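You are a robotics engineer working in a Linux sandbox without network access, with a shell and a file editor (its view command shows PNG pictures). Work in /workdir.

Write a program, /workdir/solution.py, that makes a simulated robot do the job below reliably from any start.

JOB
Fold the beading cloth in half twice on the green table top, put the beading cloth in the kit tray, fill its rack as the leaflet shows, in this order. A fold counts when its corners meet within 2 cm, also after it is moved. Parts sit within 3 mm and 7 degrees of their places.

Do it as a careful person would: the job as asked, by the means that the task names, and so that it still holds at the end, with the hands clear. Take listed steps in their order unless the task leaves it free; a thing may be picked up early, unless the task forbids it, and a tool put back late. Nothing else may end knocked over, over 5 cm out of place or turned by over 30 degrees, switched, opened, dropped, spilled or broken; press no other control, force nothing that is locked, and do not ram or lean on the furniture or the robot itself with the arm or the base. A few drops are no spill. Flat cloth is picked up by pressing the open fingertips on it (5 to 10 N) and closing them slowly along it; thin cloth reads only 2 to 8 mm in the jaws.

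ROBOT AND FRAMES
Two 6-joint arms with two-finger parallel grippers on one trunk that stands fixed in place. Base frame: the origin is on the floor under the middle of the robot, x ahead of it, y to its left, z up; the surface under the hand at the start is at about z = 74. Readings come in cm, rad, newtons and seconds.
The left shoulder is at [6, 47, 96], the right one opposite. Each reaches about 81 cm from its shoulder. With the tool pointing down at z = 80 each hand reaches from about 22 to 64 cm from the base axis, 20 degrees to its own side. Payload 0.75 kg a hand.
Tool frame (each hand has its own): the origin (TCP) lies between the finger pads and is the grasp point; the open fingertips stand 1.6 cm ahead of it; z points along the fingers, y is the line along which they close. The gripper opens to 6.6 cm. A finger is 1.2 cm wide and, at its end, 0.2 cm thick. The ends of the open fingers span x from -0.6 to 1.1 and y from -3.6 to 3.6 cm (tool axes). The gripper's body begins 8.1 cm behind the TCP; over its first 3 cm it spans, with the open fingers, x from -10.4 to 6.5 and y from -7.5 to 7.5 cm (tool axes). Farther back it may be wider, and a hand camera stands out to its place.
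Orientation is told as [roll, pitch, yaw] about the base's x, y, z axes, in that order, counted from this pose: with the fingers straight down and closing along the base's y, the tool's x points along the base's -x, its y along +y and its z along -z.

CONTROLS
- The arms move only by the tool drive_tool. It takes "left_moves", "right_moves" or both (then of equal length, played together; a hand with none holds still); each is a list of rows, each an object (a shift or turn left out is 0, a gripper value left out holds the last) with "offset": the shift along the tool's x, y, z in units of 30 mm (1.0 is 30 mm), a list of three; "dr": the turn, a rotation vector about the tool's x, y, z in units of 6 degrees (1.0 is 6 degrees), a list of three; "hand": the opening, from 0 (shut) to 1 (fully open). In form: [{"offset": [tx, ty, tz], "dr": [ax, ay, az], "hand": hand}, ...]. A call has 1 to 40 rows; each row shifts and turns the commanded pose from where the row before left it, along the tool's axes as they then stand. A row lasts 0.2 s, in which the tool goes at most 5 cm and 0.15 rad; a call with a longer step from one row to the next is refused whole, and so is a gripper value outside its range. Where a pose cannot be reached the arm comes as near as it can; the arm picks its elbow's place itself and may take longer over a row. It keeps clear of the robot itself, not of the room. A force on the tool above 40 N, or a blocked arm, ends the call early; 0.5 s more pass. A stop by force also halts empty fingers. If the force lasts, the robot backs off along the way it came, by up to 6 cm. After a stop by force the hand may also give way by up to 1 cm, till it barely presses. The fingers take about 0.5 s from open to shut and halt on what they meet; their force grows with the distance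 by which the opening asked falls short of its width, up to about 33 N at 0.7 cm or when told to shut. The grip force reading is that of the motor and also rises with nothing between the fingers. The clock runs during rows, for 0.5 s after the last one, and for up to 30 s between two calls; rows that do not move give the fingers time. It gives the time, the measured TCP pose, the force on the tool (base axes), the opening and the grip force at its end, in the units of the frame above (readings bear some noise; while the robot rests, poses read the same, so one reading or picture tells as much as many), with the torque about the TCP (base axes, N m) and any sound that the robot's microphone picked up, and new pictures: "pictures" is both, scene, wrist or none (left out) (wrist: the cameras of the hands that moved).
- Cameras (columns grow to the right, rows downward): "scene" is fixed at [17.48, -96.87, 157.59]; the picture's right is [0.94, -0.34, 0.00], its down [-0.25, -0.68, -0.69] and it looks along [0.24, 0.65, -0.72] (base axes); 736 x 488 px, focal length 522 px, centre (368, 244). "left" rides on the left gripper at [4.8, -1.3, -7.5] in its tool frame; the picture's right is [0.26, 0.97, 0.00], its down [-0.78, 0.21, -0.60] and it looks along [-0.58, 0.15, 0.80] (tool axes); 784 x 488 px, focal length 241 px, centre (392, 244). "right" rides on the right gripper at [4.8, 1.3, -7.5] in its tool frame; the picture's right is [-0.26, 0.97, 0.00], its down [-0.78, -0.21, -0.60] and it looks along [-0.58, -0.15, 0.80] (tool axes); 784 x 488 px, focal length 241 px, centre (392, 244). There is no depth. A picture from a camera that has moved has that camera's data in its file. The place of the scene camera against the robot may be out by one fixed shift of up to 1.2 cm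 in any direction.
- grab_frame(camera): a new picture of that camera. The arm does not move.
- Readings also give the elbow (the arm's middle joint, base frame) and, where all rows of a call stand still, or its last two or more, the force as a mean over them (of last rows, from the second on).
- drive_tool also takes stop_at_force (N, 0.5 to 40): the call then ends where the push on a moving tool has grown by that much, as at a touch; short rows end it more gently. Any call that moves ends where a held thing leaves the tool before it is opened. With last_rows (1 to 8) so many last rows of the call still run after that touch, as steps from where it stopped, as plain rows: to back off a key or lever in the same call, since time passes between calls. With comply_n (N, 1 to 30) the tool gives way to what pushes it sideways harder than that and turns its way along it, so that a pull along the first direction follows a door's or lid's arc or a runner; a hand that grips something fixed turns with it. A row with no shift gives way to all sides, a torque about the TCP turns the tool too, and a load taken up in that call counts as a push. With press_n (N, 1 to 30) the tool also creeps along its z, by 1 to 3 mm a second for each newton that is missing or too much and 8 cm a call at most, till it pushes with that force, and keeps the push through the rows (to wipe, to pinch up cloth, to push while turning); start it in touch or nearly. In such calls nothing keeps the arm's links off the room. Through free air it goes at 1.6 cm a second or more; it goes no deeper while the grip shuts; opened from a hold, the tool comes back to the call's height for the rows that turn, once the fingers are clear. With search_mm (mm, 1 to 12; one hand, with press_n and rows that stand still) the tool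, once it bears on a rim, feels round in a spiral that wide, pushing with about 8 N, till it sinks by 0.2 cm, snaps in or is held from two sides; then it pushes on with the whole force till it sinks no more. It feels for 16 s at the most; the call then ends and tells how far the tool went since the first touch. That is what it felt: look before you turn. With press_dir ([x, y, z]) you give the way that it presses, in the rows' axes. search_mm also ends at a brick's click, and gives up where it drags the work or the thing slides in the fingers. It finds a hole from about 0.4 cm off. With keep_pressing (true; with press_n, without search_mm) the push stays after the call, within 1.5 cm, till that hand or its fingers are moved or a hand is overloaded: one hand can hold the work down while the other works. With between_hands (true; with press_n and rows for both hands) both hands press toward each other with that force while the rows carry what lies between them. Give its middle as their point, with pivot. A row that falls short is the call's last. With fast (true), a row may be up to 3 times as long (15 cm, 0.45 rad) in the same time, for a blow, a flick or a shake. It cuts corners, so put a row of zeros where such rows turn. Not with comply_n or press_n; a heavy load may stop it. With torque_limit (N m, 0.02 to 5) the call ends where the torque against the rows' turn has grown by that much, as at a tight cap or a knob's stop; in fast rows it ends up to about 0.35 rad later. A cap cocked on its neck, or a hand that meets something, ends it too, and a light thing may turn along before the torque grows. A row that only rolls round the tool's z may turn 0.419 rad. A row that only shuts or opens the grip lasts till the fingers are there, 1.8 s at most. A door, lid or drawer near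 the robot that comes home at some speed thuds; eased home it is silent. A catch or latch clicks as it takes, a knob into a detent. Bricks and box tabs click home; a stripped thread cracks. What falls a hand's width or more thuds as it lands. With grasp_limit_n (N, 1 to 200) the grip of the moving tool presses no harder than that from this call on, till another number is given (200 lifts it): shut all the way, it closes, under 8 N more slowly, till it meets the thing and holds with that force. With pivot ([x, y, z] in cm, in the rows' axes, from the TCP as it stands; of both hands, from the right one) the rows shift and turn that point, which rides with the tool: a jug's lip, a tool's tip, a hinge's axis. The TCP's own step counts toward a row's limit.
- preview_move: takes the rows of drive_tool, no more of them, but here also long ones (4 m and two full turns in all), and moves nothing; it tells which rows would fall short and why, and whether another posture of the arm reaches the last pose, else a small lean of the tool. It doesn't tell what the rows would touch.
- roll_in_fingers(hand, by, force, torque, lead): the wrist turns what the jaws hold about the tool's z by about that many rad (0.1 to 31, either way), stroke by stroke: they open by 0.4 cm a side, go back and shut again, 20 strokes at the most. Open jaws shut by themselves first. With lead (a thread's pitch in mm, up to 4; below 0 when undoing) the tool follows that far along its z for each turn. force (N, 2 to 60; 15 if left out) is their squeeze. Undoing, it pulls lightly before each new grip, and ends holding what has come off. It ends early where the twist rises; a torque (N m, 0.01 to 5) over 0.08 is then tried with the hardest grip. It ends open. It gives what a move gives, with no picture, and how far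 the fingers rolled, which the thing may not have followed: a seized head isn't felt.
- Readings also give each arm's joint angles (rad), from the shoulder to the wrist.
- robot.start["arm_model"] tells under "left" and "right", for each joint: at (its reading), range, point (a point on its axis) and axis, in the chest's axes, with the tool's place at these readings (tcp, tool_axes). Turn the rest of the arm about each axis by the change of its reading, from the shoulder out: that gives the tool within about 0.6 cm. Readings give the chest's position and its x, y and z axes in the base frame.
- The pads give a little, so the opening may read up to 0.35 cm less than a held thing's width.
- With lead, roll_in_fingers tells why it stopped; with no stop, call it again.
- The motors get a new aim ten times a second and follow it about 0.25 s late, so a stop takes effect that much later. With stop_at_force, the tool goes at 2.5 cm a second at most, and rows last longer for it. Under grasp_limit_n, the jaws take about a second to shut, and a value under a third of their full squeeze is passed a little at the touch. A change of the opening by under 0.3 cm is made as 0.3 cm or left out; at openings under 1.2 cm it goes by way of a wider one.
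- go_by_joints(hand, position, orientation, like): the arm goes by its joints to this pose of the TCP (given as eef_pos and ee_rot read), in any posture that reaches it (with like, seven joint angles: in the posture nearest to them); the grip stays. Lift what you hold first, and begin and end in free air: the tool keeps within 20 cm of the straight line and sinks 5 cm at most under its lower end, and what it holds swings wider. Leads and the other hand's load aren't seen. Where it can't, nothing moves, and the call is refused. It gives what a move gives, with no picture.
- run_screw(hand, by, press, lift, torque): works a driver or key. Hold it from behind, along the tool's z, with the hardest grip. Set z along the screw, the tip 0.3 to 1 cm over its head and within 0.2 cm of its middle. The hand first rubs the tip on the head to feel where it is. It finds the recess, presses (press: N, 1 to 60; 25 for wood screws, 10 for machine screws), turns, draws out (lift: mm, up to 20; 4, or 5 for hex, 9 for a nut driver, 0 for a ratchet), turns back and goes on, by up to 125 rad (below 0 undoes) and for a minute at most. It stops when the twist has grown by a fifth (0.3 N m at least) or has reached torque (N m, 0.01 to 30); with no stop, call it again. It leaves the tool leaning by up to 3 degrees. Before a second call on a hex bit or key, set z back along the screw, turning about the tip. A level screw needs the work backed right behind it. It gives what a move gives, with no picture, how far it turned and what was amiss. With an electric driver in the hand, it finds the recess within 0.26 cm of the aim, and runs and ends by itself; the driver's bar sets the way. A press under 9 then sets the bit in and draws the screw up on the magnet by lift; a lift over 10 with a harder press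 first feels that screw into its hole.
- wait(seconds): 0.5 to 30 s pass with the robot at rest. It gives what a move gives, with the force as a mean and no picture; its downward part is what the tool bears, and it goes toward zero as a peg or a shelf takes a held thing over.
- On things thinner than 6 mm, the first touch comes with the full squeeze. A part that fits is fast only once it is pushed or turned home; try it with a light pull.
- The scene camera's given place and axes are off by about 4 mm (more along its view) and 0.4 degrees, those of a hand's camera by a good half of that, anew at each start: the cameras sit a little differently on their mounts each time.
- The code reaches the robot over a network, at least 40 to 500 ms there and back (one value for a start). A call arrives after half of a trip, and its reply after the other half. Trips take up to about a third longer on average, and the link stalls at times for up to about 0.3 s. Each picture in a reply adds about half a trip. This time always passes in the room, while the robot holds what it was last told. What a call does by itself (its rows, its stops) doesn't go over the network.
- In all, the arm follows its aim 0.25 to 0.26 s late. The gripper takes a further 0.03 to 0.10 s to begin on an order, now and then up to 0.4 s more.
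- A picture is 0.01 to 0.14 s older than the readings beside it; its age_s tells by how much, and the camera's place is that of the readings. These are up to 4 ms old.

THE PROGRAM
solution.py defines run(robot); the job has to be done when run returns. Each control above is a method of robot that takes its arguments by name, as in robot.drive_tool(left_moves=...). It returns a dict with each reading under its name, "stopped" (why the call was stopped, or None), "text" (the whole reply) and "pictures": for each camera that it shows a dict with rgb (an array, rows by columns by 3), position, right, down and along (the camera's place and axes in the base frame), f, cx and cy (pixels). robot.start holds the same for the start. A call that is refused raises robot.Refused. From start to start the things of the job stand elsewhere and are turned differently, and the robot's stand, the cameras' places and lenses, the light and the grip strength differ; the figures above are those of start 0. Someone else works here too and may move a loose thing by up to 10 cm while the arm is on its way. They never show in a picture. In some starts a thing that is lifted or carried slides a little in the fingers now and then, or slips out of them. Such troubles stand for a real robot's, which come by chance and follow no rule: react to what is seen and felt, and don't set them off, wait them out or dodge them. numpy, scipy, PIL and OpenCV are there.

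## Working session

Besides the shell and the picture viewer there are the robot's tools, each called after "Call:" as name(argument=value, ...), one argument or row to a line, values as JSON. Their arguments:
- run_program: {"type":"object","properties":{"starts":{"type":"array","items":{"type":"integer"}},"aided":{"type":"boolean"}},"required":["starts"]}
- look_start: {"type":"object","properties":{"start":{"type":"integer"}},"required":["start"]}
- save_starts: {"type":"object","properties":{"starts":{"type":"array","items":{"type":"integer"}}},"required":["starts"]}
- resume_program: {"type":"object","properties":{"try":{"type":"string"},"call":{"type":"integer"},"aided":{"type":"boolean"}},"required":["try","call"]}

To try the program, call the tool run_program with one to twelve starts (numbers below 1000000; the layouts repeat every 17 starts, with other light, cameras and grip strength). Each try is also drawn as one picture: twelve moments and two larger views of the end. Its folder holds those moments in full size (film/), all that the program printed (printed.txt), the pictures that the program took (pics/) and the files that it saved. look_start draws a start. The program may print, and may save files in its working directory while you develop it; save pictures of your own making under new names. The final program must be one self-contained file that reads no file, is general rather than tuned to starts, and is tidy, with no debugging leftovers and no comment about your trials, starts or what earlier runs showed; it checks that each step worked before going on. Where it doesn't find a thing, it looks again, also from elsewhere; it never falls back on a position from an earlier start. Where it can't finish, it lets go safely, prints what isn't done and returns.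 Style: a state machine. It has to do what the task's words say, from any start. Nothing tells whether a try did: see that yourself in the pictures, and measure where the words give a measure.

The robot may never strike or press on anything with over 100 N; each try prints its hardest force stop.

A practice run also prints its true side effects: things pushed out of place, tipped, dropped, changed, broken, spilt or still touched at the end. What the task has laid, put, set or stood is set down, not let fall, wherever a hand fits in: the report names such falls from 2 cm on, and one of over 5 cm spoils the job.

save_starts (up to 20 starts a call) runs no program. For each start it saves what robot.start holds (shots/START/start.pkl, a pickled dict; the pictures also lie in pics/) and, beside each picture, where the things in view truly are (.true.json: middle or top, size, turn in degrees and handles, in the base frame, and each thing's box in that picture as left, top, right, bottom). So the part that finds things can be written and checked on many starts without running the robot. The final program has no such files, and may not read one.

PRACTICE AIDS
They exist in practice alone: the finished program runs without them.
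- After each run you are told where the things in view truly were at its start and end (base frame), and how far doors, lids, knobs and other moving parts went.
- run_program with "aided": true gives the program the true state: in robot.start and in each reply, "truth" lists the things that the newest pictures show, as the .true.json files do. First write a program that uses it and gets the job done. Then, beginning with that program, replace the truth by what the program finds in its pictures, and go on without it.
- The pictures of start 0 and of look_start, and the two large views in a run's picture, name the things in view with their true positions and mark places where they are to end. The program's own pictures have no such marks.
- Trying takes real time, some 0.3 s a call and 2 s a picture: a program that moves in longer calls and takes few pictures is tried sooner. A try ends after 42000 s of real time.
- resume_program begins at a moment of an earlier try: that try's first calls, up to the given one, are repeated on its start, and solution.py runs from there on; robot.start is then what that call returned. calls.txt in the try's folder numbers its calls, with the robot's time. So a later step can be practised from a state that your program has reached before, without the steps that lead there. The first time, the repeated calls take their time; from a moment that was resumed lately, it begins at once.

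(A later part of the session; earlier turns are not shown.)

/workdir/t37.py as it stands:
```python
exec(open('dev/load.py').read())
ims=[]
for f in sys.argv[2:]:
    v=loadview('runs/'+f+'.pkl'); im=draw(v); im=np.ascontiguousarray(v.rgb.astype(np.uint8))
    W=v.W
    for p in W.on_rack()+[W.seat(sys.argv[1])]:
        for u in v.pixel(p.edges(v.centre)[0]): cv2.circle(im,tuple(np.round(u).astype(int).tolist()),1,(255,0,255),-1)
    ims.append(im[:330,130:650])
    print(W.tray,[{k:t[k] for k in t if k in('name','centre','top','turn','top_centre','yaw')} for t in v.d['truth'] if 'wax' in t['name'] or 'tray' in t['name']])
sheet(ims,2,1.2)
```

Call:
run_program(
  starts=[103,112,115,102,110,111,2032,2021,3000,3001,3002,3003],
  aided=true,
)

```text
start 103: the program ran to its end; ended at 588 s after 244 calls; force stops 0; side effects: none; picture: runs/035_start103/film.png
truly, at the start (base frame, cm): beading cloth middle [43.1, -0.8, 74.1], its own corners [[25.3, 14.8, 74.1], [27.6, -17.5, 74.1], [59.9, -15.7, 74.1], [57.5, 16.5, 74.1]], 100% lying open; green table top top [54.5, -2.0, 74.0], turned -90.0 degrees; kit tray top [50.0, -35.5, 74.5], turned -90.0 degrees; sample tube middle [45.4, 28.0, 77.2], turned -21.0 degrees; sample tube middle [46.6, 37.7, 77.2], turned -137.0 degrees; sample tube middle [60.1, 34.9, 77.2], turned 57.0 degrees; needle case middle [29.8, 27.4, 77.2], turned -75.0 degrees; thread bobbin middle [39.8, 34.6, 75.1], turned -140.0 degrees; thread bobbin middle [30.2, 40.5, 75.1], turned 169.0 degrees; beeswax cake middle [35.4, 22.7, 75.7], turned -44.0 degrees; kit tray middle [46.0, -35.5, 77.5], turned -90.0 degrees
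truly, at the end (base frame, cm): beading cloth middle [48.8, -36.3, 75.0], its own corners [[40.3, -28.8, 74.8], [40.6, -29.2, 74.9], [40.4, -30.0, 75.2], [40.8, -29.1, 74.6]], 26% lying open; green table top top [54.5, -2.0, 74.0], turned -90.0 degrees; kit tray top [50.5, -36.6, 74.5], turned -88.0 degrees; sample tube middle [33.7, -27.1, 77.8], turned -21.0 degrees; sample tube middle [33.8, -31.1, 77.8], turned -125.0 degrees; sample tube middle [33.9, -34.9, 77.8], turned 45.0 degrees; needle case middle [34.1, -38.6, 77.8], turned -63.0 degrees; thread bobbin middle [34.3, -42.3, 77.5], turned -150.0 degrees; thread bobbin middle [34.2, -42.3, 79.7], turned 156.0 degrees; beeswax cake middle [34.3, -46.6, 76.3], turned -28.0 degrees; kit tray middle [46.5, -36.7, 77.5], turned -88.0 degrees
Stopping: the step 'pick' keeps failing.
Not done: put the red tube in the rack, put the green tube in the rack, put the wax in the rack.

start 112: the program ran to its end; ended at 537 s after 209 calls; force stops 0; side effects: none; picture: runs/035_start112/film.png
truly, at the start (base frame, cm): beading cloth middle [51.6, 9.9, 74.1], its own corners [[33.6, 25.4, 74.1], [36.2, -6.9, 74.1], [68.5, -4.9, 74.1], [65.9, 27.3, 74.1]], 100% lying open; green table top top [59.5, 8.0, 74.0], turned -90.0 degrees; kit tray top [55.0, -25.5, 74.5], turned -90.0 degrees; sample tube middle [44.2, 35.5, 77.2], turned 123.0 degrees; sample tube middle [41.8, 28.5, 77.2], turned 164.0 degrees; sample tube middle [56.7, 31.7, 77.2], turned -134.0 degrees; needle case middle [33.1, 35.3, 77.2], turned -56.0 degrees; thread bobbin middle [35.2, 27.9, 75.1], turned 140.0 degrees; thread bobbin middle [59.7, 55.6, 75.1], turned 47.0 degrees; beeswax cake middle [36.7, 45.4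, 75.7], turned -88.0 degrees; kit tray middle [51.0, -25.5, 77.5], turned -90.0 degrees
truly, at the end (base frame, cm): beading cloth middle [53.3, -26.5, 75.0], its own corners [[45.5, -18.5, 74.7], [45.1, -19.4, 74.9], [45.0, -20.0, 75.1], [45.9, -18.7, 74.6]], 26% lying open; green table top top [59.5, 8.0, 74.0], turned -90.0 degrees; kit tray top [54.8, -25.6, 74.5], turned -89.0 degrees; sample tube middle [38.2, -15.8, 77.8], turned 154.0 degrees; sample tube middle [38.3, -19.7, 77.8], turned 169.0 degrees; sample tube middle [38.3, -23.5, 77.8], turned -147.0 degrees; needle case middle [38.3, -27.2, 77.8], turned -56.0 degrees; thread bobbin middle [35.2, 27.9, 75.1], turned 140.0 degrees; thread bobbin middle [59.7, 55.6, 75.1], turned 47.0 degrees; beeswax cake middle [36.7, 45.4, 75.7], turned -88.0 degrees; kit tray middle [50.8, -25.6, 77.5], turned -89.0 degrees
Stopping: the step 'search' keeps failing.
Not done: put the green tube in the rack, put the purple bobbin in the rack, put the black bobbin in the rack, put the wax in the rack.

start 115: the program ran to its end; ended at 614 s after 241 calls; force stops 0; side effects: none; picture: runs/035_start115/film.png
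truly, at the start (base frame, cm): beading cloth middle [46.6, 9.9, 74.1], its own corners [[28.6, 25.4, 74.1], [31.2, -6.9, 74.1], [63.5, -4.9, 74.1], [60.9, 27.3, 74.1]], 100% lying open; green table top top [54.5, 8.0, 74.0], turned -90.0 degrees; kit tray top [50.0, -25.5, 74.5], turned -90.0 degrees; sample tube middle [63.4, 32.3, 77.2], turned -65.0 degrees; sample tube middle [36.7, 34.4, 77.2], turned 143.0 degrees; sample tube middle [28.7, 40.2, 77.2], turned -104.0 degrees; needle case middle [35.3, 43.7, 77.2], turned -66.0 degrees; thread bobbin middle [43.2, 38.9, 75.1], turned -78.0 degrees; thread bobbin middle [30.2, 34.4, 75.1], turned 158.0 degrees; beeswax cake middle [59.2, 39.1, 75.7], turned -39.0 degrees; kit tray middle [46.0, -25.5, 77.5], turned -90.0 degrees
truly, at the end (base frame, cm): beading cloth middle [48.9, -26.0, 75.0], its own corners [[41.0, -18.1, 74.7], [41.7, -17.5, 74.9], [41.7, -18.1, 75.3], [41.3, -18.9, 74.6]], 26% lying open; green table top top [54.5, 8.0, 74.0], turned -90.0 degrees; kit tray top [50.0, -25.5, 74.5], turned -90.0 degrees; sample tube middle [33.5, -15.6, 77.8], turned -80.0 degrees; sample tube middle [33.6, -19.3, 77.8], turned 127.0 degrees; sample tube middle [33.6, -23.3, 77.8], turned -122.0 degrees; needle case middle [33.5, -26.9, 77.8], turned -103.0 degrees; thread bobbin middle [33.5, -30.7, 77.5], turned -88.0 degrees; thread bobbin middle [33.6, -30.6, 79.7], turned 162.0 degrees; beeswax cake middle [33.5, -35.0, 76.3], turned -54.0 degrees; kit tray middle [46.0, -25.5, 77.5], turned -90.0 degrees; leaflet middle [74.5, -28.5, 87.3], turned -89.0 degrees
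Stopping: the step 'search' keeps failing.
Not done: put the red tube in the rack, put the green tube in the rack, put the wax in the rack.

start 102: the program ran to its end; ended at 836 s after 291 calls; force stops 0; side effects: none; picture: runs/035_start102/film.png
truly, at the start (base frame, cm): beading cloth middle [44.0, -3.5, 74.1], its own corners [[25.8, 11.6, 74.1], [28.9, -20.6, 74.1], [61.1, -18.0, 74.1], [58.0, 14.2, 74.1]], 100% lying open; green table top top [54.5, -2.0, 74.0], turned -90.0 degrees; kit tray top [50.0, -35.5, 74.5], turned -90.0 degrees; sample tube middle [43.9, 29.5, 77.2], turned -24.0 degrees; sample tube middle [60.3, 28.6, 77.2], turned 61.0 degrees; sample tube middle [33.1, 22.4, 77.2], turned 148.0 degrees; needle case middle [43.4, 19.3, 77.2], turned -96.0 degrees; thread bobbin middle [27.0, 18.9, 75.1], turned 99.0 degrees; thread bobbin middle [48.9, 23.3, 75.1], turned 152.0 degrees; beeswax cake middle [55.8, 21.7, 75.7], turned -166.0 degrees; kit tray middle [46.0, -35.5, 77.5], turned -90.0 degrees
truly, at the end (base frame, cm): beading cloth middle [48.1, -35.7, 75.0], its own corners [[39.9, -27.8, 74.8], [40.2, -28.2, 74.9], [40.2, -29.1, 75.1], [40.3, -28.2, 74.6]], 27% lying open; kit tray top [49.5, -36.1, 74.5], turned -91.0 degrees; sample tube middle [33.2, -25.8, 77.8], turned 17.0 degrees; sample tube middle [33.1, -29.8, 77.8], turned 44.0 degrees; sample tube middle [33.0, -33.7, 77.8], turned 161.0 degrees; needle case middle [33.0, -37.3, 77.8], turned -91.0 degrees; thread bobbin middle [32.9, -41.1, 77.5], turned 127.0 degrees; thread bobbin middle [32.9, -41.1, 79.7], turned 151.0 degrees; beeswax cake middle [32.9, -45.3, 76.3], turned -167.0 degrees; kit tray middle [45.5, -36.0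, 77.5], turned -91.0 degrees
Stopping: the step 'search' keeps failing.
Not done: put the green tube in the rack, put the wax in the rack.

start 110: the program ran to its end; ended at 652 s after 233 calls; force stops 0; side effects: none; picture: runs/035_start110/film.png
truly, at the start (base frame, cm): beading cloth middle [44.5, -3.1, 74.1], its own corners [[25.3, 10.8, 74.1], [30.6, -21.1, 74.1], [62.6, -16.4, 74.1], [57.2, 15.5, 74.1]], 100% lying open; green table top top [54.5, -2.0, 74.0], turned -90.0 degrees; kit tray top [50.0, -35.5, 74.5], turned -90.0 degrees; sample tube middle [35.0, 50.1, 77.2], turned 29.0 degrees; sample tube middle [27.0, 29.7, 77.2], turned 101.0 degrees; sample tube middle [38.7, 22.6, 77.2], turned -30.0 degrees; needle case middle [44.3, 35.8, 77.2], turned -113.0 degrees; thread bobbin middle [44.5, 44.1, 75.1], turned -5.0 degrees; thread bobbin middle [32.0, 31.2, 75.1], turned 139.0 degrees; beeswax cake middle [37.8, 35.9, 75.7], turned -123.0 degrees
truly, at the end (base frame, cm): beading cloth middle [48.7, -35.4, 75.0], its own corners [[40.3, -27.8, 74.8], [40.5, -28.4, 74.9], [40.4, -29.0, 75.1], [40.7, -28.1, 74.6]], 26% lying open; green table top top [54.5, -2.0, 74.0], turned -90.0 degrees; kit tray top [50.0, -35.5, 74.5], turned -90.0 degrees; sample tube middle [33.5, -25.6, 77.8], turned -1.0 degrees; sample tube middle [33.5, -29.5, 77.8], turned 117.0 degrees; sample tube middle [33.6, -33.3, 77.8], turned -29.0 degrees; needle case middle [33.5, -36.9, 77.8], turned -128.0 degrees; thread bobbin middle [33.6, -40.7, 77.5], turned -34.0 degrees; thread bobbin middle [33.5, -40.7, 79.7], turned 154.0 degrees; beeswax cake middle [33.6, -45.0, 76.3], turned -137.0 degrees; kit tray middle [46.0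, -35.5, 77.5], turned -90.0 degrees; leaflet middle [73.9, -37.5, 87.3], turned -92.0 degrees
Stopping: the step 'pick' keeps failing.
Not done: put the red tube in the rack, put the green tube in the rack.

start 111: the program ran to its end; ended at 782 s after 311 calls; force stops 0; side effects: none; picture: runs/035_start111/film.png
truly, at the start (base frame, cm): beading cloth middle [45.6, -4.1, 74.1], its own corners [[28.5, 12.1, 74.1], [29.6, -20.2, 74.1], [61.9, -19.6, 74.1], [60.8, 12.6, 74.1]], 100% lying open; green table top top [54.5, -2.0, 74.0], turned -90.0 degrees; sample tube middle [45.8, 21.4, 77.2], turned 45.0 degrees; sample tube middle [60.5, 28.2, 77.2], turned -156.0 degrees; sample tube middle [44.8, 40.4, 77.2], turned -116.0 degrees; needle case middle [44.6, 35.2, 77.2], turned -120.0 degrees; thread bobbin middle [51.8, 51.7, 75.1], turned 119.0 degrees; thread bobbin middle [43.1, 28.7, 75.1], turned -154.0 degrees; beeswax cake middle [31.9, 41.1, 75.7], turned 45.0 degrees; kit tray middle [46.0, -35.5, 77.5], turned -90.0 degrees
truly, at the end (base frame, cm): beading cloth middle [48.6, -36.0, 75.0], its own corners [[40.6, -28.3, 74.8], [40.5, -28.7, 74.9], [40.6, -28.7, 75.1], [40.9, -28.9, 74.6]], 26% lying open; green table top top [54.5, -2.0, 74.0], turned -90.0 degrees; kit tray top [49.6, -35.7, 74.5], turned -88.0 degrees; sample tube middle [32.8, -26.3, 77.8], turned 142.0 degrees; sample tube middle [32.8, -30.2, 77.8], turned -168.0 degrees; sample tube middle [33.0, -34.2, 77.8], turned -98.0 degrees; needle case middle [33.2, -37.8, 77.8], turned -132.0 degrees; thread bobbin middle [33.3, -41.5, 77.5], turned 91.0 degrees; thread bobbin middle [33.3, -41.5, 79.7], turned -151.0 degrees; beeswax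 cake middle [33.4, -45.8, 76.3], turned 31.0 degrees; kit tray middle [45.6, -35.9, 77.5], turned -88.0 degrees
Stopping: the step 'search' keeps failing.
Not done: put the green tube in the rack, put the wax in the rack.

start 2032: the program ran to its end; ended at 505 s after 202 calls; force stops 0; side effects: none; picture: runs/035_start2032/film.png
truly, at the start (base frame, cm): beading cloth middle [45.6, -4.1, 74.1], its own corners [[28.5, 12.1, 74.1], [29.6, -20.2, 74.1], [61.9, -19.6, 74.1], [60.8, 12.6, 74.1]], 100% lying open; green table top top [54.5, -2.0, 74.0], turned -90.0 degrees; kit tray top [50.0, -35.5, 74.5], turned -90.0 degrees; sample tube middle [45.8, 21.4, 77.2], turned 45.0 degrees; sample tube middle [60.5, 28.2, 77.2], turned -156.0 degrees; sample tube middle [44.8, 40.4, 77.2], turned -116.0 degrees; needle case middle [44.6, 35.2, 77.2], turned -120.0 degrees; thread bobbin middle [51.8, 51.7, 75.1], turned 119.0 degrees; thread bobbin middle [43.1, 28.7, 75.1], turned -154.0 degrees; beeswax cake middle [31.9, 41.1, 75.7], turned 45.0 degrees; kit tray middle [46.0, -35.5, 77.5], turned -90.0 degrees
truly, at the end (base frame, cm): beading cloth middle [49.8, -36.5, 75.0], its own corners [[41.2, -28.9, 74.8], [41.9, -29.3, 74.9], [41.9, -29.7, 75.1], [41.7, -29.3, 74.6]], 27% lying open; green table top top [54.5, -2.0, 74.0], turned -90.0 degrees; kit tray top [51.1, -36.5, 74.5], turned -89.0 degrees; sample tube middle [34.3, -26.8, 77.8], turned 46.0 degrees; sample tube middle [34.4, -30.7, 77.8], turned -170.0 degrees; sample tube middle [34.6, -34.7, 77.8], turned -134.0 degrees; needle case middle [34.6, -38.4, 77.8], turned -126.0 degrees; thread bobbin middle [51.8, 51.7, 75.1], turned 119.0 degrees;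 thread bobbin middle [43.1, 28.7, 75.1], turned -154.0 degrees; beeswax cake middle [31.9, 41.1, 75.7], turned 45.0 degrees; kit tray middle [47.1, -36.6, 77.5], turned -89.0 degrees
Stopping: the step 'pick' keeps failing.
Not done: put the red tube in the rack, put the green tube in the rack, put the purple bobbin in the rack, put the black bobbin in the rack, put the wax in the rack.

start 2021: the program ran to its end; ended at 819 s after 306 calls; force stops 0; side effects: none; picture: runs/035_start2021/film.png
truly, at the start (base frame, cm): beading cloth middle [46.3, -4.5, 74.1], its own corners [[27.9, 10.4, 74.1], [31.5, -21.8, 74.1], [63.7, -18.7, 74.1], [60.0, 13.4, 74.1]], 100% lying open; green table top top [54.5, -2.0, 74.0], turned -90.0 degrees; kit tray top [50.0, -35.5, 74.5], turned -90.0 degrees; sample tube middle [50.8, 26.3, 77.2], turned 79.0 degrees; sample tube middle [30.0, 39.1, 77.2], turned -110.0 degrees; sample tube middle [56.5, 24.2, 77.2], turned 105.0 degrees; needle case middle [45.8, 22.3, 77.2], turned -90.0 degrees; thread bobbin middle [49.6, 36.2, 75.1], turned -59.0 degrees; beeswax cake middle [39.6, 41.2, 75.7], turned 174.0 degrees
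truly, at the end (base frame, cm): beading cloth middle [48.9, -35.9, 75.0], its own corners [[41.2, -27.8, 74.8], [41.0, -28.4, 75.0], [40.9, -28.9, 75.1], [41.6, -28.3, 74.6]], 28% lying open; green table top top [54.5, -2.0, 74.0], turned -90.0 degrees; kit tray top [49.7, -35.6, 74.5], turned -89.0 degrees; sample tube middle [33.1, -25.9, 77.8], turned 125.0 degrees; sample tube middle [33.1, -29.8, 77.8], turned -125.0 degrees; sample tube middle [33.2, -33.6, 77.8], turned 109.0 degrees; needle case middle [33.3, -37.5, 77.8], turned -89.0 degrees; thread bobbin middle [33.4, -41.2, 77.5], turned 167.0 degrees; thread bobbin middle [33.4, -41.1, 79.7], turned -73.0 degrees; beeswax cake middle [33.5, -45.5, 76.3], turned 161.0 degrees; kit tray middle [45.7, -35.7, 77.5], turned -89.0 degrees
Stopping: the step 'search' keeps failing.
Not done: put the green tube in the rack, put the wax in the rack.

start 3000: the program ran to its end; ended at 271 s after 80 calls; force stops 0; side effects: none; picture: runs/035_start3000/film.png
truly, at the start (base frame, cm): beading cloth middle [44.5, -3.1, 74.1], its own corners [[25.3, 10.8, 74.1], [30.6, -21.1, 74.1], [62.6, -16.4, 74.1], [57.2, 15.5, 74.1]], 100% lying open; green table top top [54.5, -2.0, 74.0], turned -90.0 degrees; kit tray top [50.0, -35.5, 74.5], turned -90.0 degrees; sample tube middle [35.0, 50.1, 77.2], turned 29.0 degrees; sample tube middle [27.0, 29.7, 77.2], turned 101.0 degrees; sample tube middle [38.7, 22.6, 77.2], turned -30.0 degrees; needle case middle [44.3, 35.8, 77.2], turned -113.0 degrees; thread bobbin middle [44.5, 44.1, 75.1], turned -5.0 degrees; thread bobbin middle [32.0, 31.2, 75.1], turned 139.0 degrees; beeswax cake middle [37.8, 35.9, 75.7], turned -123.0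 degrees; kit tray middle [46.0, -35.5, 77.5], turned -90.0 degrees
truly, at the end (base frame, cm): beading cloth middle [49.6, -36.1, 75.0], its own corners [[42.6, -27.6, 74.8], [42.4, -27.9, 74.9], [42.4, -28.1, 75.1], [42.7, -28.2, 74.6]], 26% lying open; green table top top [54.5, -2.0, 74.0], turned -90.0 degrees; kit tray top [50.0, -35.5, 74.5], turned -90.0 degrees; sample tube middle [34.5, 0.2, 77.2], turned -9.0 degrees; sample tube middle [27.0, 29.7, 77.2], turned 101.0 degrees; sample tube middle [38.7, 22.6, 77.2], turned -30.0 degrees; needle case middle [44.3, 35.8, 77.2], turned -113.0 degrees; thread bobbin middle [44.5, 44.1, 75.1], turned -5.0 degrees; thread bobbin middle [32.0, 31.2, 75.1], turned 139.0 degrees; beeswax cake middle [37.8, 35.9, 75.7], turned -123.0 degrees; kit tray middle [46.0, -35.5, 77.5], turned -90.0 degrees; leaflet middle [73.9, -37.5, 87.3], turned -92.0 degrees
Stopping: the step 'search' keeps failing.
Not done: put the red tube in the rack, put the green tube in the rack, put the blue tube in the rack, put the needle case in the rack, put the purple bobbin in the rack, put the black bobbin in the rack, put the wax in the rack.

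start 3001: the program ran to its end; ended at 695 s after 263 calls; force stops 0; side effects: none; picture: runs/035_start3001/film.png
truly, at the start (base frame, cm): beading cloth middle [45.6, -4.1, 74.1], its own corners [[28.5, 12.1, 74.1], [29.6, -20.2, 74.1], [61.9, -19.6, 74.1], [60.8, 12.6, 74.1]], 100% lying open; green table top top [54.5, -2.0, 74.0], turned -90.0 degrees; kit tray top [50.0, -35.5, 74.5], turned -90.0 degrees; sample tube middle [45.8, 21.4, 77.2], turned 45.0 degrees; sample tube middle [60.5, 28.2, 77.2], turned -156.0 degrees; sample tube middle [44.8, 40.4, 77.2], turned -116.0 degrees; needle case middle [44.6, 35.2, 77.2], turned -120.0 degrees; thread bobbin middle [51.8, 51.7, 75.1], turned 119.0 degrees; thread bobbin middle [43.1, 28.7, 75.1], turned -154.0 degrees; beeswax cake middle [31.9, 41.1, 75.7], turned 45.0 degrees
truly, at the end (base frame, cm): beading cloth middle [48.9, -35.0, 75.0], its own corners [[40.5, -27.3, 74.8], [41.1, -27.5, 74.9], [41.1, -28.3, 75.2], [40.9, -27.7, 74.6]], 27% lying open; green table top top [54.5, -2.0, 74.0], turned -90.0 degrees; kit tray top [50.0, -35.5, 74.5], turned -90.0 degrees; sample tube middle [33.6, -25.6, 77.8], turned 45.0 degrees; sample tube middle [33.5, -29.6, 77.8], turned -171.0 degrees; sample tube middle [33.6, -33.5, 77.8], turned -100.0 degrees; needle case middle [33.6, -37.1, 77.9], turned -5.0 degrees; thread bobbin middle [33.6, -40.8, 77.5], turned 92.0 degrees; thread bobbin middle [33.6, -40.8, 79.7], turned -152.0 degrees; beeswax cake middle [33.6, -45.1, 76.3], turned 50.0 degrees; kit tray middle [46.0, -35.6, 77.5], turned -90.0 degrees; leaflet middle [74.2, -33.6, 87.3], turned -88.0 degrees
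Stopping: the step 'pick' keeps failing.
Not done: put the red tube in the rack, put the green tube in the rack, put the wax in the rack.

start 3002: the program ran to its end; ended at 801 s after 315 calls; force stops 0; side effects: none; picture: runs/035_start3002/film.png
truly, at the start (base frame, cm): beading cloth middle [51.6, 9.9, 74.1], its own corners [[33.6, 25.4, 74.1], [36.2, -6.9, 74.1], [68.5, -4.9, 74.1], [65.9, 27.3, 74.1]], 100% lying open; green table top top [59.5, 8.0, 74.0], turned -90.0 degrees; kit tray top [55.0, -25.5, 74.5], turned -90.0 degrees; sample tube middle [44.2, 35.5, 77.2], turned 123.0 degrees; sample tube middle [41.8, 28.5, 77.2], turned 164.0 degrees; sample tube middle [56.7, 31.7, 77.2], turned -134.0 degrees; needle case middle [33.1, 35.3, 77.2], turned -56.0 degrees; thread bobbin middle [35.2, 27.9, 75.1], turned 140.0 degrees; thread bobbin middle [59.7, 55.6, 75.1], turned 47.0 degrees; beeswax cake middle [36.7, 45.4, 75.7], turned -88.0 degrees; kit tray middle [51.0, -25.5, 77.5], turned -90.0 degrees
truly, at the end (base frame, cm): beading cloth middle [52.7, -26.4, 75.0], its own corners [[44.6, -18.8, 74.7], [43.8, -20.0, 74.9], [43.7, -20.6, 75.0], [45.1, -19.0, 74.6]], 28% lying open; green table top top [59.5, 8.0, 74.0], turned -90.0 degrees; kit tray top [54.2, -25.9, 74.5], turned -89.0 degrees; sample tube middle [37.6, -16.3, 77.8], turned 155.0 degrees; sample tube middle [37.6, -20.1, 77.8], turned 53.0 degrees; sample tube middle [37.7, -24.1, 77.8], turned -147.0 degrees; needle case middle [37.7, -27.8, 77.8], turned -53.0 degrees; thread bobbin middle [37.9, -31.5, 77.5], turned 160.0 degrees; thread bobbin middle [37.9, -31.4, 79.7], turned 94.0 degrees; beeswax cake middle [37.9, -35.7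, 76.3], turned -116.0 degrees; kit tray middle [50.2, -26.0, 77.5], turned -89.0 degrees
Stopping: the step 'search' keeps failing.
Not done: put the green tube in the rack, put the wax in the rack.

start 3003: the program ran to its end; ended at 360 s after 119 calls; force stops 0; side effects: none; picture: runs/035_start3003/film.png
truly, at the start (base frame, cm): beading cloth middle [49.6, 0.0, 74.1], its own corners [[32.2, 16.0, 74.1], [33.8, -16.3, 74.1], [66.1, -15.3, 74.1], [64.5, 16.9, 74.1]], 100% lying open; green table top top [59.5, -2.0, 74.0], turned -90.0 degrees; kit tray top [55.0, -35.5, 74.5], turned -90.0 degrees; sample tube middle [58.2, 32.4, 77.2], turned -90.0 degrees; sample tube middle [47.4, 26.0, 77.2], turned 60.0 degrees; sample tube middle [41.1, 42.5, 77.2], turned -151.0 degrees; needle case middle [42.4, 28.0, 77.2], turned -74.0 degrees; thread bobbin middle [36.5, 36.3, 75.1], turned 29.0 degrees; thread bobbin middle [63.4, 44.1, 75.1], turned 97.0 degrees; beeswax cake middle [38.1, 26.0, 75.7], turned -96.0 degrees; kit tray middle [51.0, -35.5, 77.5], turned -90.0 degrees
truly, at the end (base frame, cm): beading cloth middle [53.9, -35.3, 75.0], its own corners [[45.6, -27.2, 74.8], [45.7, -28.3, 74.9], [45.8, -29.1, 75.2], [46.1, -27.8, 74.6]], 28% lying open; green table top top [59.5, -2.0, 74.0], turned -90.0 degrees; kit tray top [54.8, -35.5, 74.5], turned -89.0 degrees; sample tube middle [38.2, -25.8, 77.8], turned -103.0 degrees; sample tube middle [38.2, -29.6, 77.8], turned 59.0 degrees; sample tube middle [41.3, 43.1, 75.2], turned -47.0 degrees; needle case middle [42.4, 28.0, 77.2], turned -74.0 degrees; thread bobbin middle [36.5, 36.3, 75.1], turned 29.0 degrees; thread bobbin middle [63.4, 44.1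, 75.1], turned 97.0 degrees; beeswax cake middle [38.1, 26.0, 75.7], turned -96.0 degrees; kit tray middle [50.8, -35.6, 77.5], turned -89.0 degrees
Stopping: the step 'pick' keeps failing.
Not done: put the blue tube in the rack, put the needle case in the rack, put the purple bobbin in the rack, put the black bobbin in the rack, put the wax in the rack.
```

```bash
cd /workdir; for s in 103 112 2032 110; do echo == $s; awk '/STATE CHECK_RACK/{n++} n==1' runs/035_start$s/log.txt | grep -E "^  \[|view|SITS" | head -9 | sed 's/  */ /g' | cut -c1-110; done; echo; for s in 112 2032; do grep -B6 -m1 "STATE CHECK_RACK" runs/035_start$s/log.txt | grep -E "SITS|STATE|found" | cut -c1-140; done
```

```text
== 103
 [209] t485.1 w1598 n17 r [ 27.28 -36.78 88.49] -0.46 F-3.5 T0.03 o6.35 g0.0 pictures 
 view right (44, 45, 126) 0 0.70 [-0.04 0.02 -0.06] [ 0.22 0.05 -0. ] [ 0.3 0.33 -0.01]
SITS red tube [-1.8 0.2 0. ] [0. 0.] 0.00 3.6/4.9
SITS green tube [0. 0. 0.] [0. 0.] 0.00 0.0/0.0
SITS blue tube [0.41 0.23 0.08] [-1.18 -2.09] 0.41 0.2/11.8
SITS needle case [ 0.08 0.04 -0.05] [-0.8 -0.1] 0.68 4.4/6.9
SITS purple bobbin [0.01 0.01 0.08] [-0.39 -0.32] 0.65 -1.0/8.3
SITS black bobbin [ 0.01 -0.09 0.02] [ 2.26 -1.72] 0.71 3.0/8.4
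SITS wax [ 0. -3.2 0. ] [0. 0.] 0.00 0.0/0.0
== 112
 [144] t333.3 w1191 n17 r [ 32.66 -25.94 88.13] -0.39 F-1.2 T-0.02 o6.6 g0.1 pictures 
 view right (71, 76, 138) 4 0.72 [-0.01 0.05 -0. ] [ 0.1 0.1 -0.27] [ 0.22 -0. -0. ]
SITS red tube [-1.2 0. 0. ] [0. 0.] 0.00 3.5/5.1
SITS green tube [0. 0.8 0. ] [0. 0.] 0.00 0.0/0.0
SITS blue tube [0.31 0.11 0.21] [2.85 0.89] 0.48 -0.8/12.6
SITS needle case [-0.29 0.19 -0.08] [ 1.77 -0.43] 0.60 5.0/7.1
SITS purple bobbin [-0.52 2.72 0.04] [0.32 0.05] 0.10 -8.2/8.2
SITS black bobbin [-1. -4. 0.] [0. 0.] 0.00 0.0/0.0
SITS wax [ 0.8 -2.4 0. ] [0. 0.] 0.00 0.0/0.0
== 2032
 [145] t355.4 w1244 n17 r [ 28. -35.87 88.77] -0.42 F-0.7 T-0.07 o6.33 g0.0 pictures 
 view right (73, 77, 137) 3 0.65 [-0.02 0.02 -0.05] [ 0.06 0.15 -0.19] [ 0.16 0.05 -0. ]
SITS red tube [-0.9 0. 0. ] [0. 0.] 0.00 2.7/4.7
SITS green tube [0. 0.8 0. ] [0. 0.] 0.00 0.0/0.0
SITS blue tube [ 0.36 0.18 -0. ] [ 2.23 -1.13] 0.33 -0.1/12.1
SITS needle case [-0.2 0.07 -0.06] [0.06 0.8 ] 0.56 5.0/6.8
SITS purple bobbin [-0.45 3.23 -0.04] [0.25 1.23] 0.31 -8.1/8.1
SITS black bobbin [ 0.16 0.03 -0.09] [ 0.15 -0.31] 0.24 -8.3/8.3
SITS wax [ 2.4 -1.3 0. ] [0. 0.] 0.00 1.1/4.2
== 110
 [216] t583.6 w1802 n17 r [ 27.68 -36.15 88.51] -0.49 F-3.1 T-0.07 o6.32 g0.1 pictures 
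 view right (53, 53, 128) 0 0.55 [-0.07 0.06 -0.08] [ 0.16 -0.19 -0.2 ] [ 0.82 0.18 -0. ]
SITS red tube [-2.4 -0.1 0. ] [0. 0.] 0.00 3.7/5.0
SITS green tube [0. 0.8 0. ] [0. 0.] 0.00 0.0/0.0
SITS blue tube [-0.28 0.29 0.1 ] [ 2.9 -0.78] 0.47 -0.9/12.6
SITS needle case [-0.63 0.11 -0.09] [-0.84 0.48] 0.67 5.3/6.9
SITS purple bobbin [-0.64 0.06 0.04] [-0.11 -0.02] 0.64 -1.2/8.3
SITS black bobbin [-0.6 -0.02 -0.14] [ 3.13 -1.66] 0.71 3.4/8.4
SITS wax [ 0.13 -0.59 -0.13] [-1.23 -1.2 ] 0.58 0.9/4.1

SITS needle case [-0.3   0.74  0.1 ] [-0.84  0.68] 0.19 5.4/6.1
STATE CHECK_RACK needle case
SITS needle case [-1.19  1.55 -0.04] [-0.3 -0.3] 0.36 6.0/6.0
STATE CHECK_RACK needle case
```

```bash
cd /workdir && sed -i 's/ims.append(im\[:330,130:650\])/ims.append(im[:300,100:700])/; s/sheet(ims,2,1.2)/sheet(ims,2,1.05)/; s/^    print(W.tray.*/    print(W.tray)/' t37.py && OMP_NUM_THREADS=1 python3 t37.py "needle case" 035_start103/v209_right 035_start110/v216_right 035_start112/v143_right 035_start2032/v144_right; grep -h SITS runs/035_start*/log.txt | awk '{print}' | wc -l
```

```text
[ 29.89 -36.02  -0.  ]
[ 30.8  -35.59   0.  ]
[ 34.69 -25.58   0.01]
[ 29.99 -35.73   0.  ]
296
```

View /workdir/v/a.png

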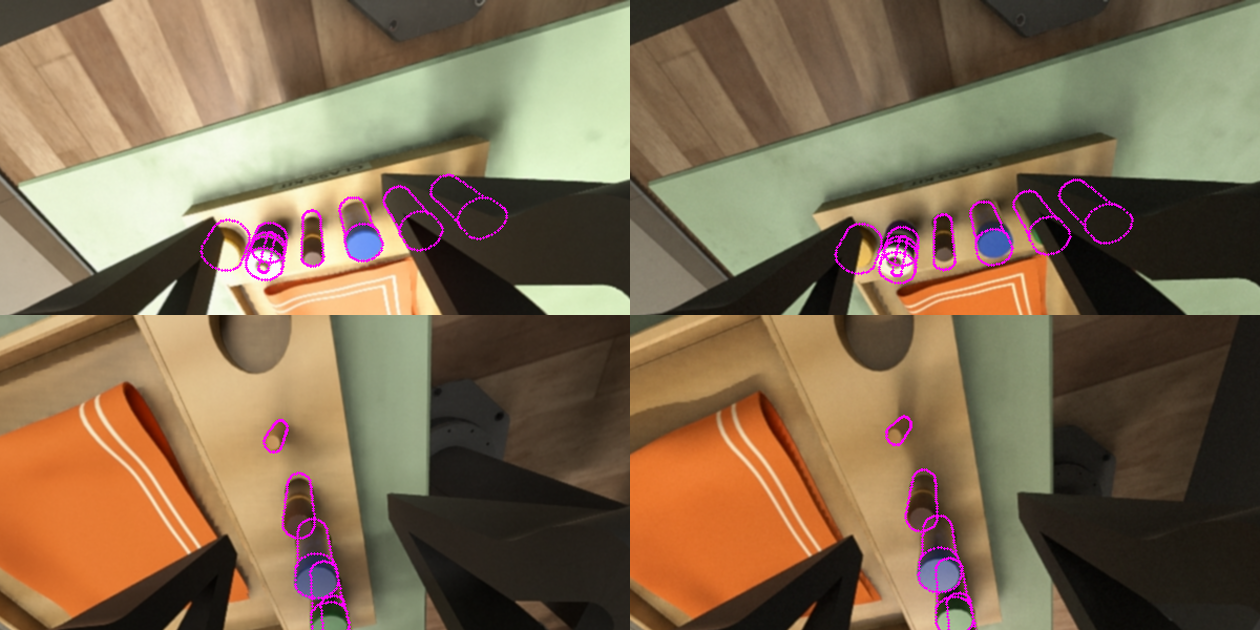

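```bash
cd /workdir && wc -l src/* && cat build.py
```

```text
  214 src/a_base.py
  158 src/b_view.py
  235 src/c_world.py
  181 src/d_rig.py
   74 src/e_cloth.py
  237 src/f_parts.py
  251 src/g_fold.py
  275 src/h_handle.py
  216 src/i_job.py
 1841 total
#!/usr/bin/env python3
import glob,sys,re
src=''.join(open(f).read() for f in sorted(glob.glob('/workdir/src/*.py')))
if sys.argv[1:]==['final']:
    src=''.join(l for l in src.splitlines(True) if not l.rstrip().endswith('#DBG'))
    src=re.sub(r'\n{4,}','\n\n\n',src).rstrip()+'\n'
elif sys.argv[1:]:
    src+='\n'+open(sys.argv[1]).read()
import os; os.system("rm -rf /workdir/vars/*")
compile(src,'solution.py','exec'); open('/workdir/solution.py','w').write(src)
```

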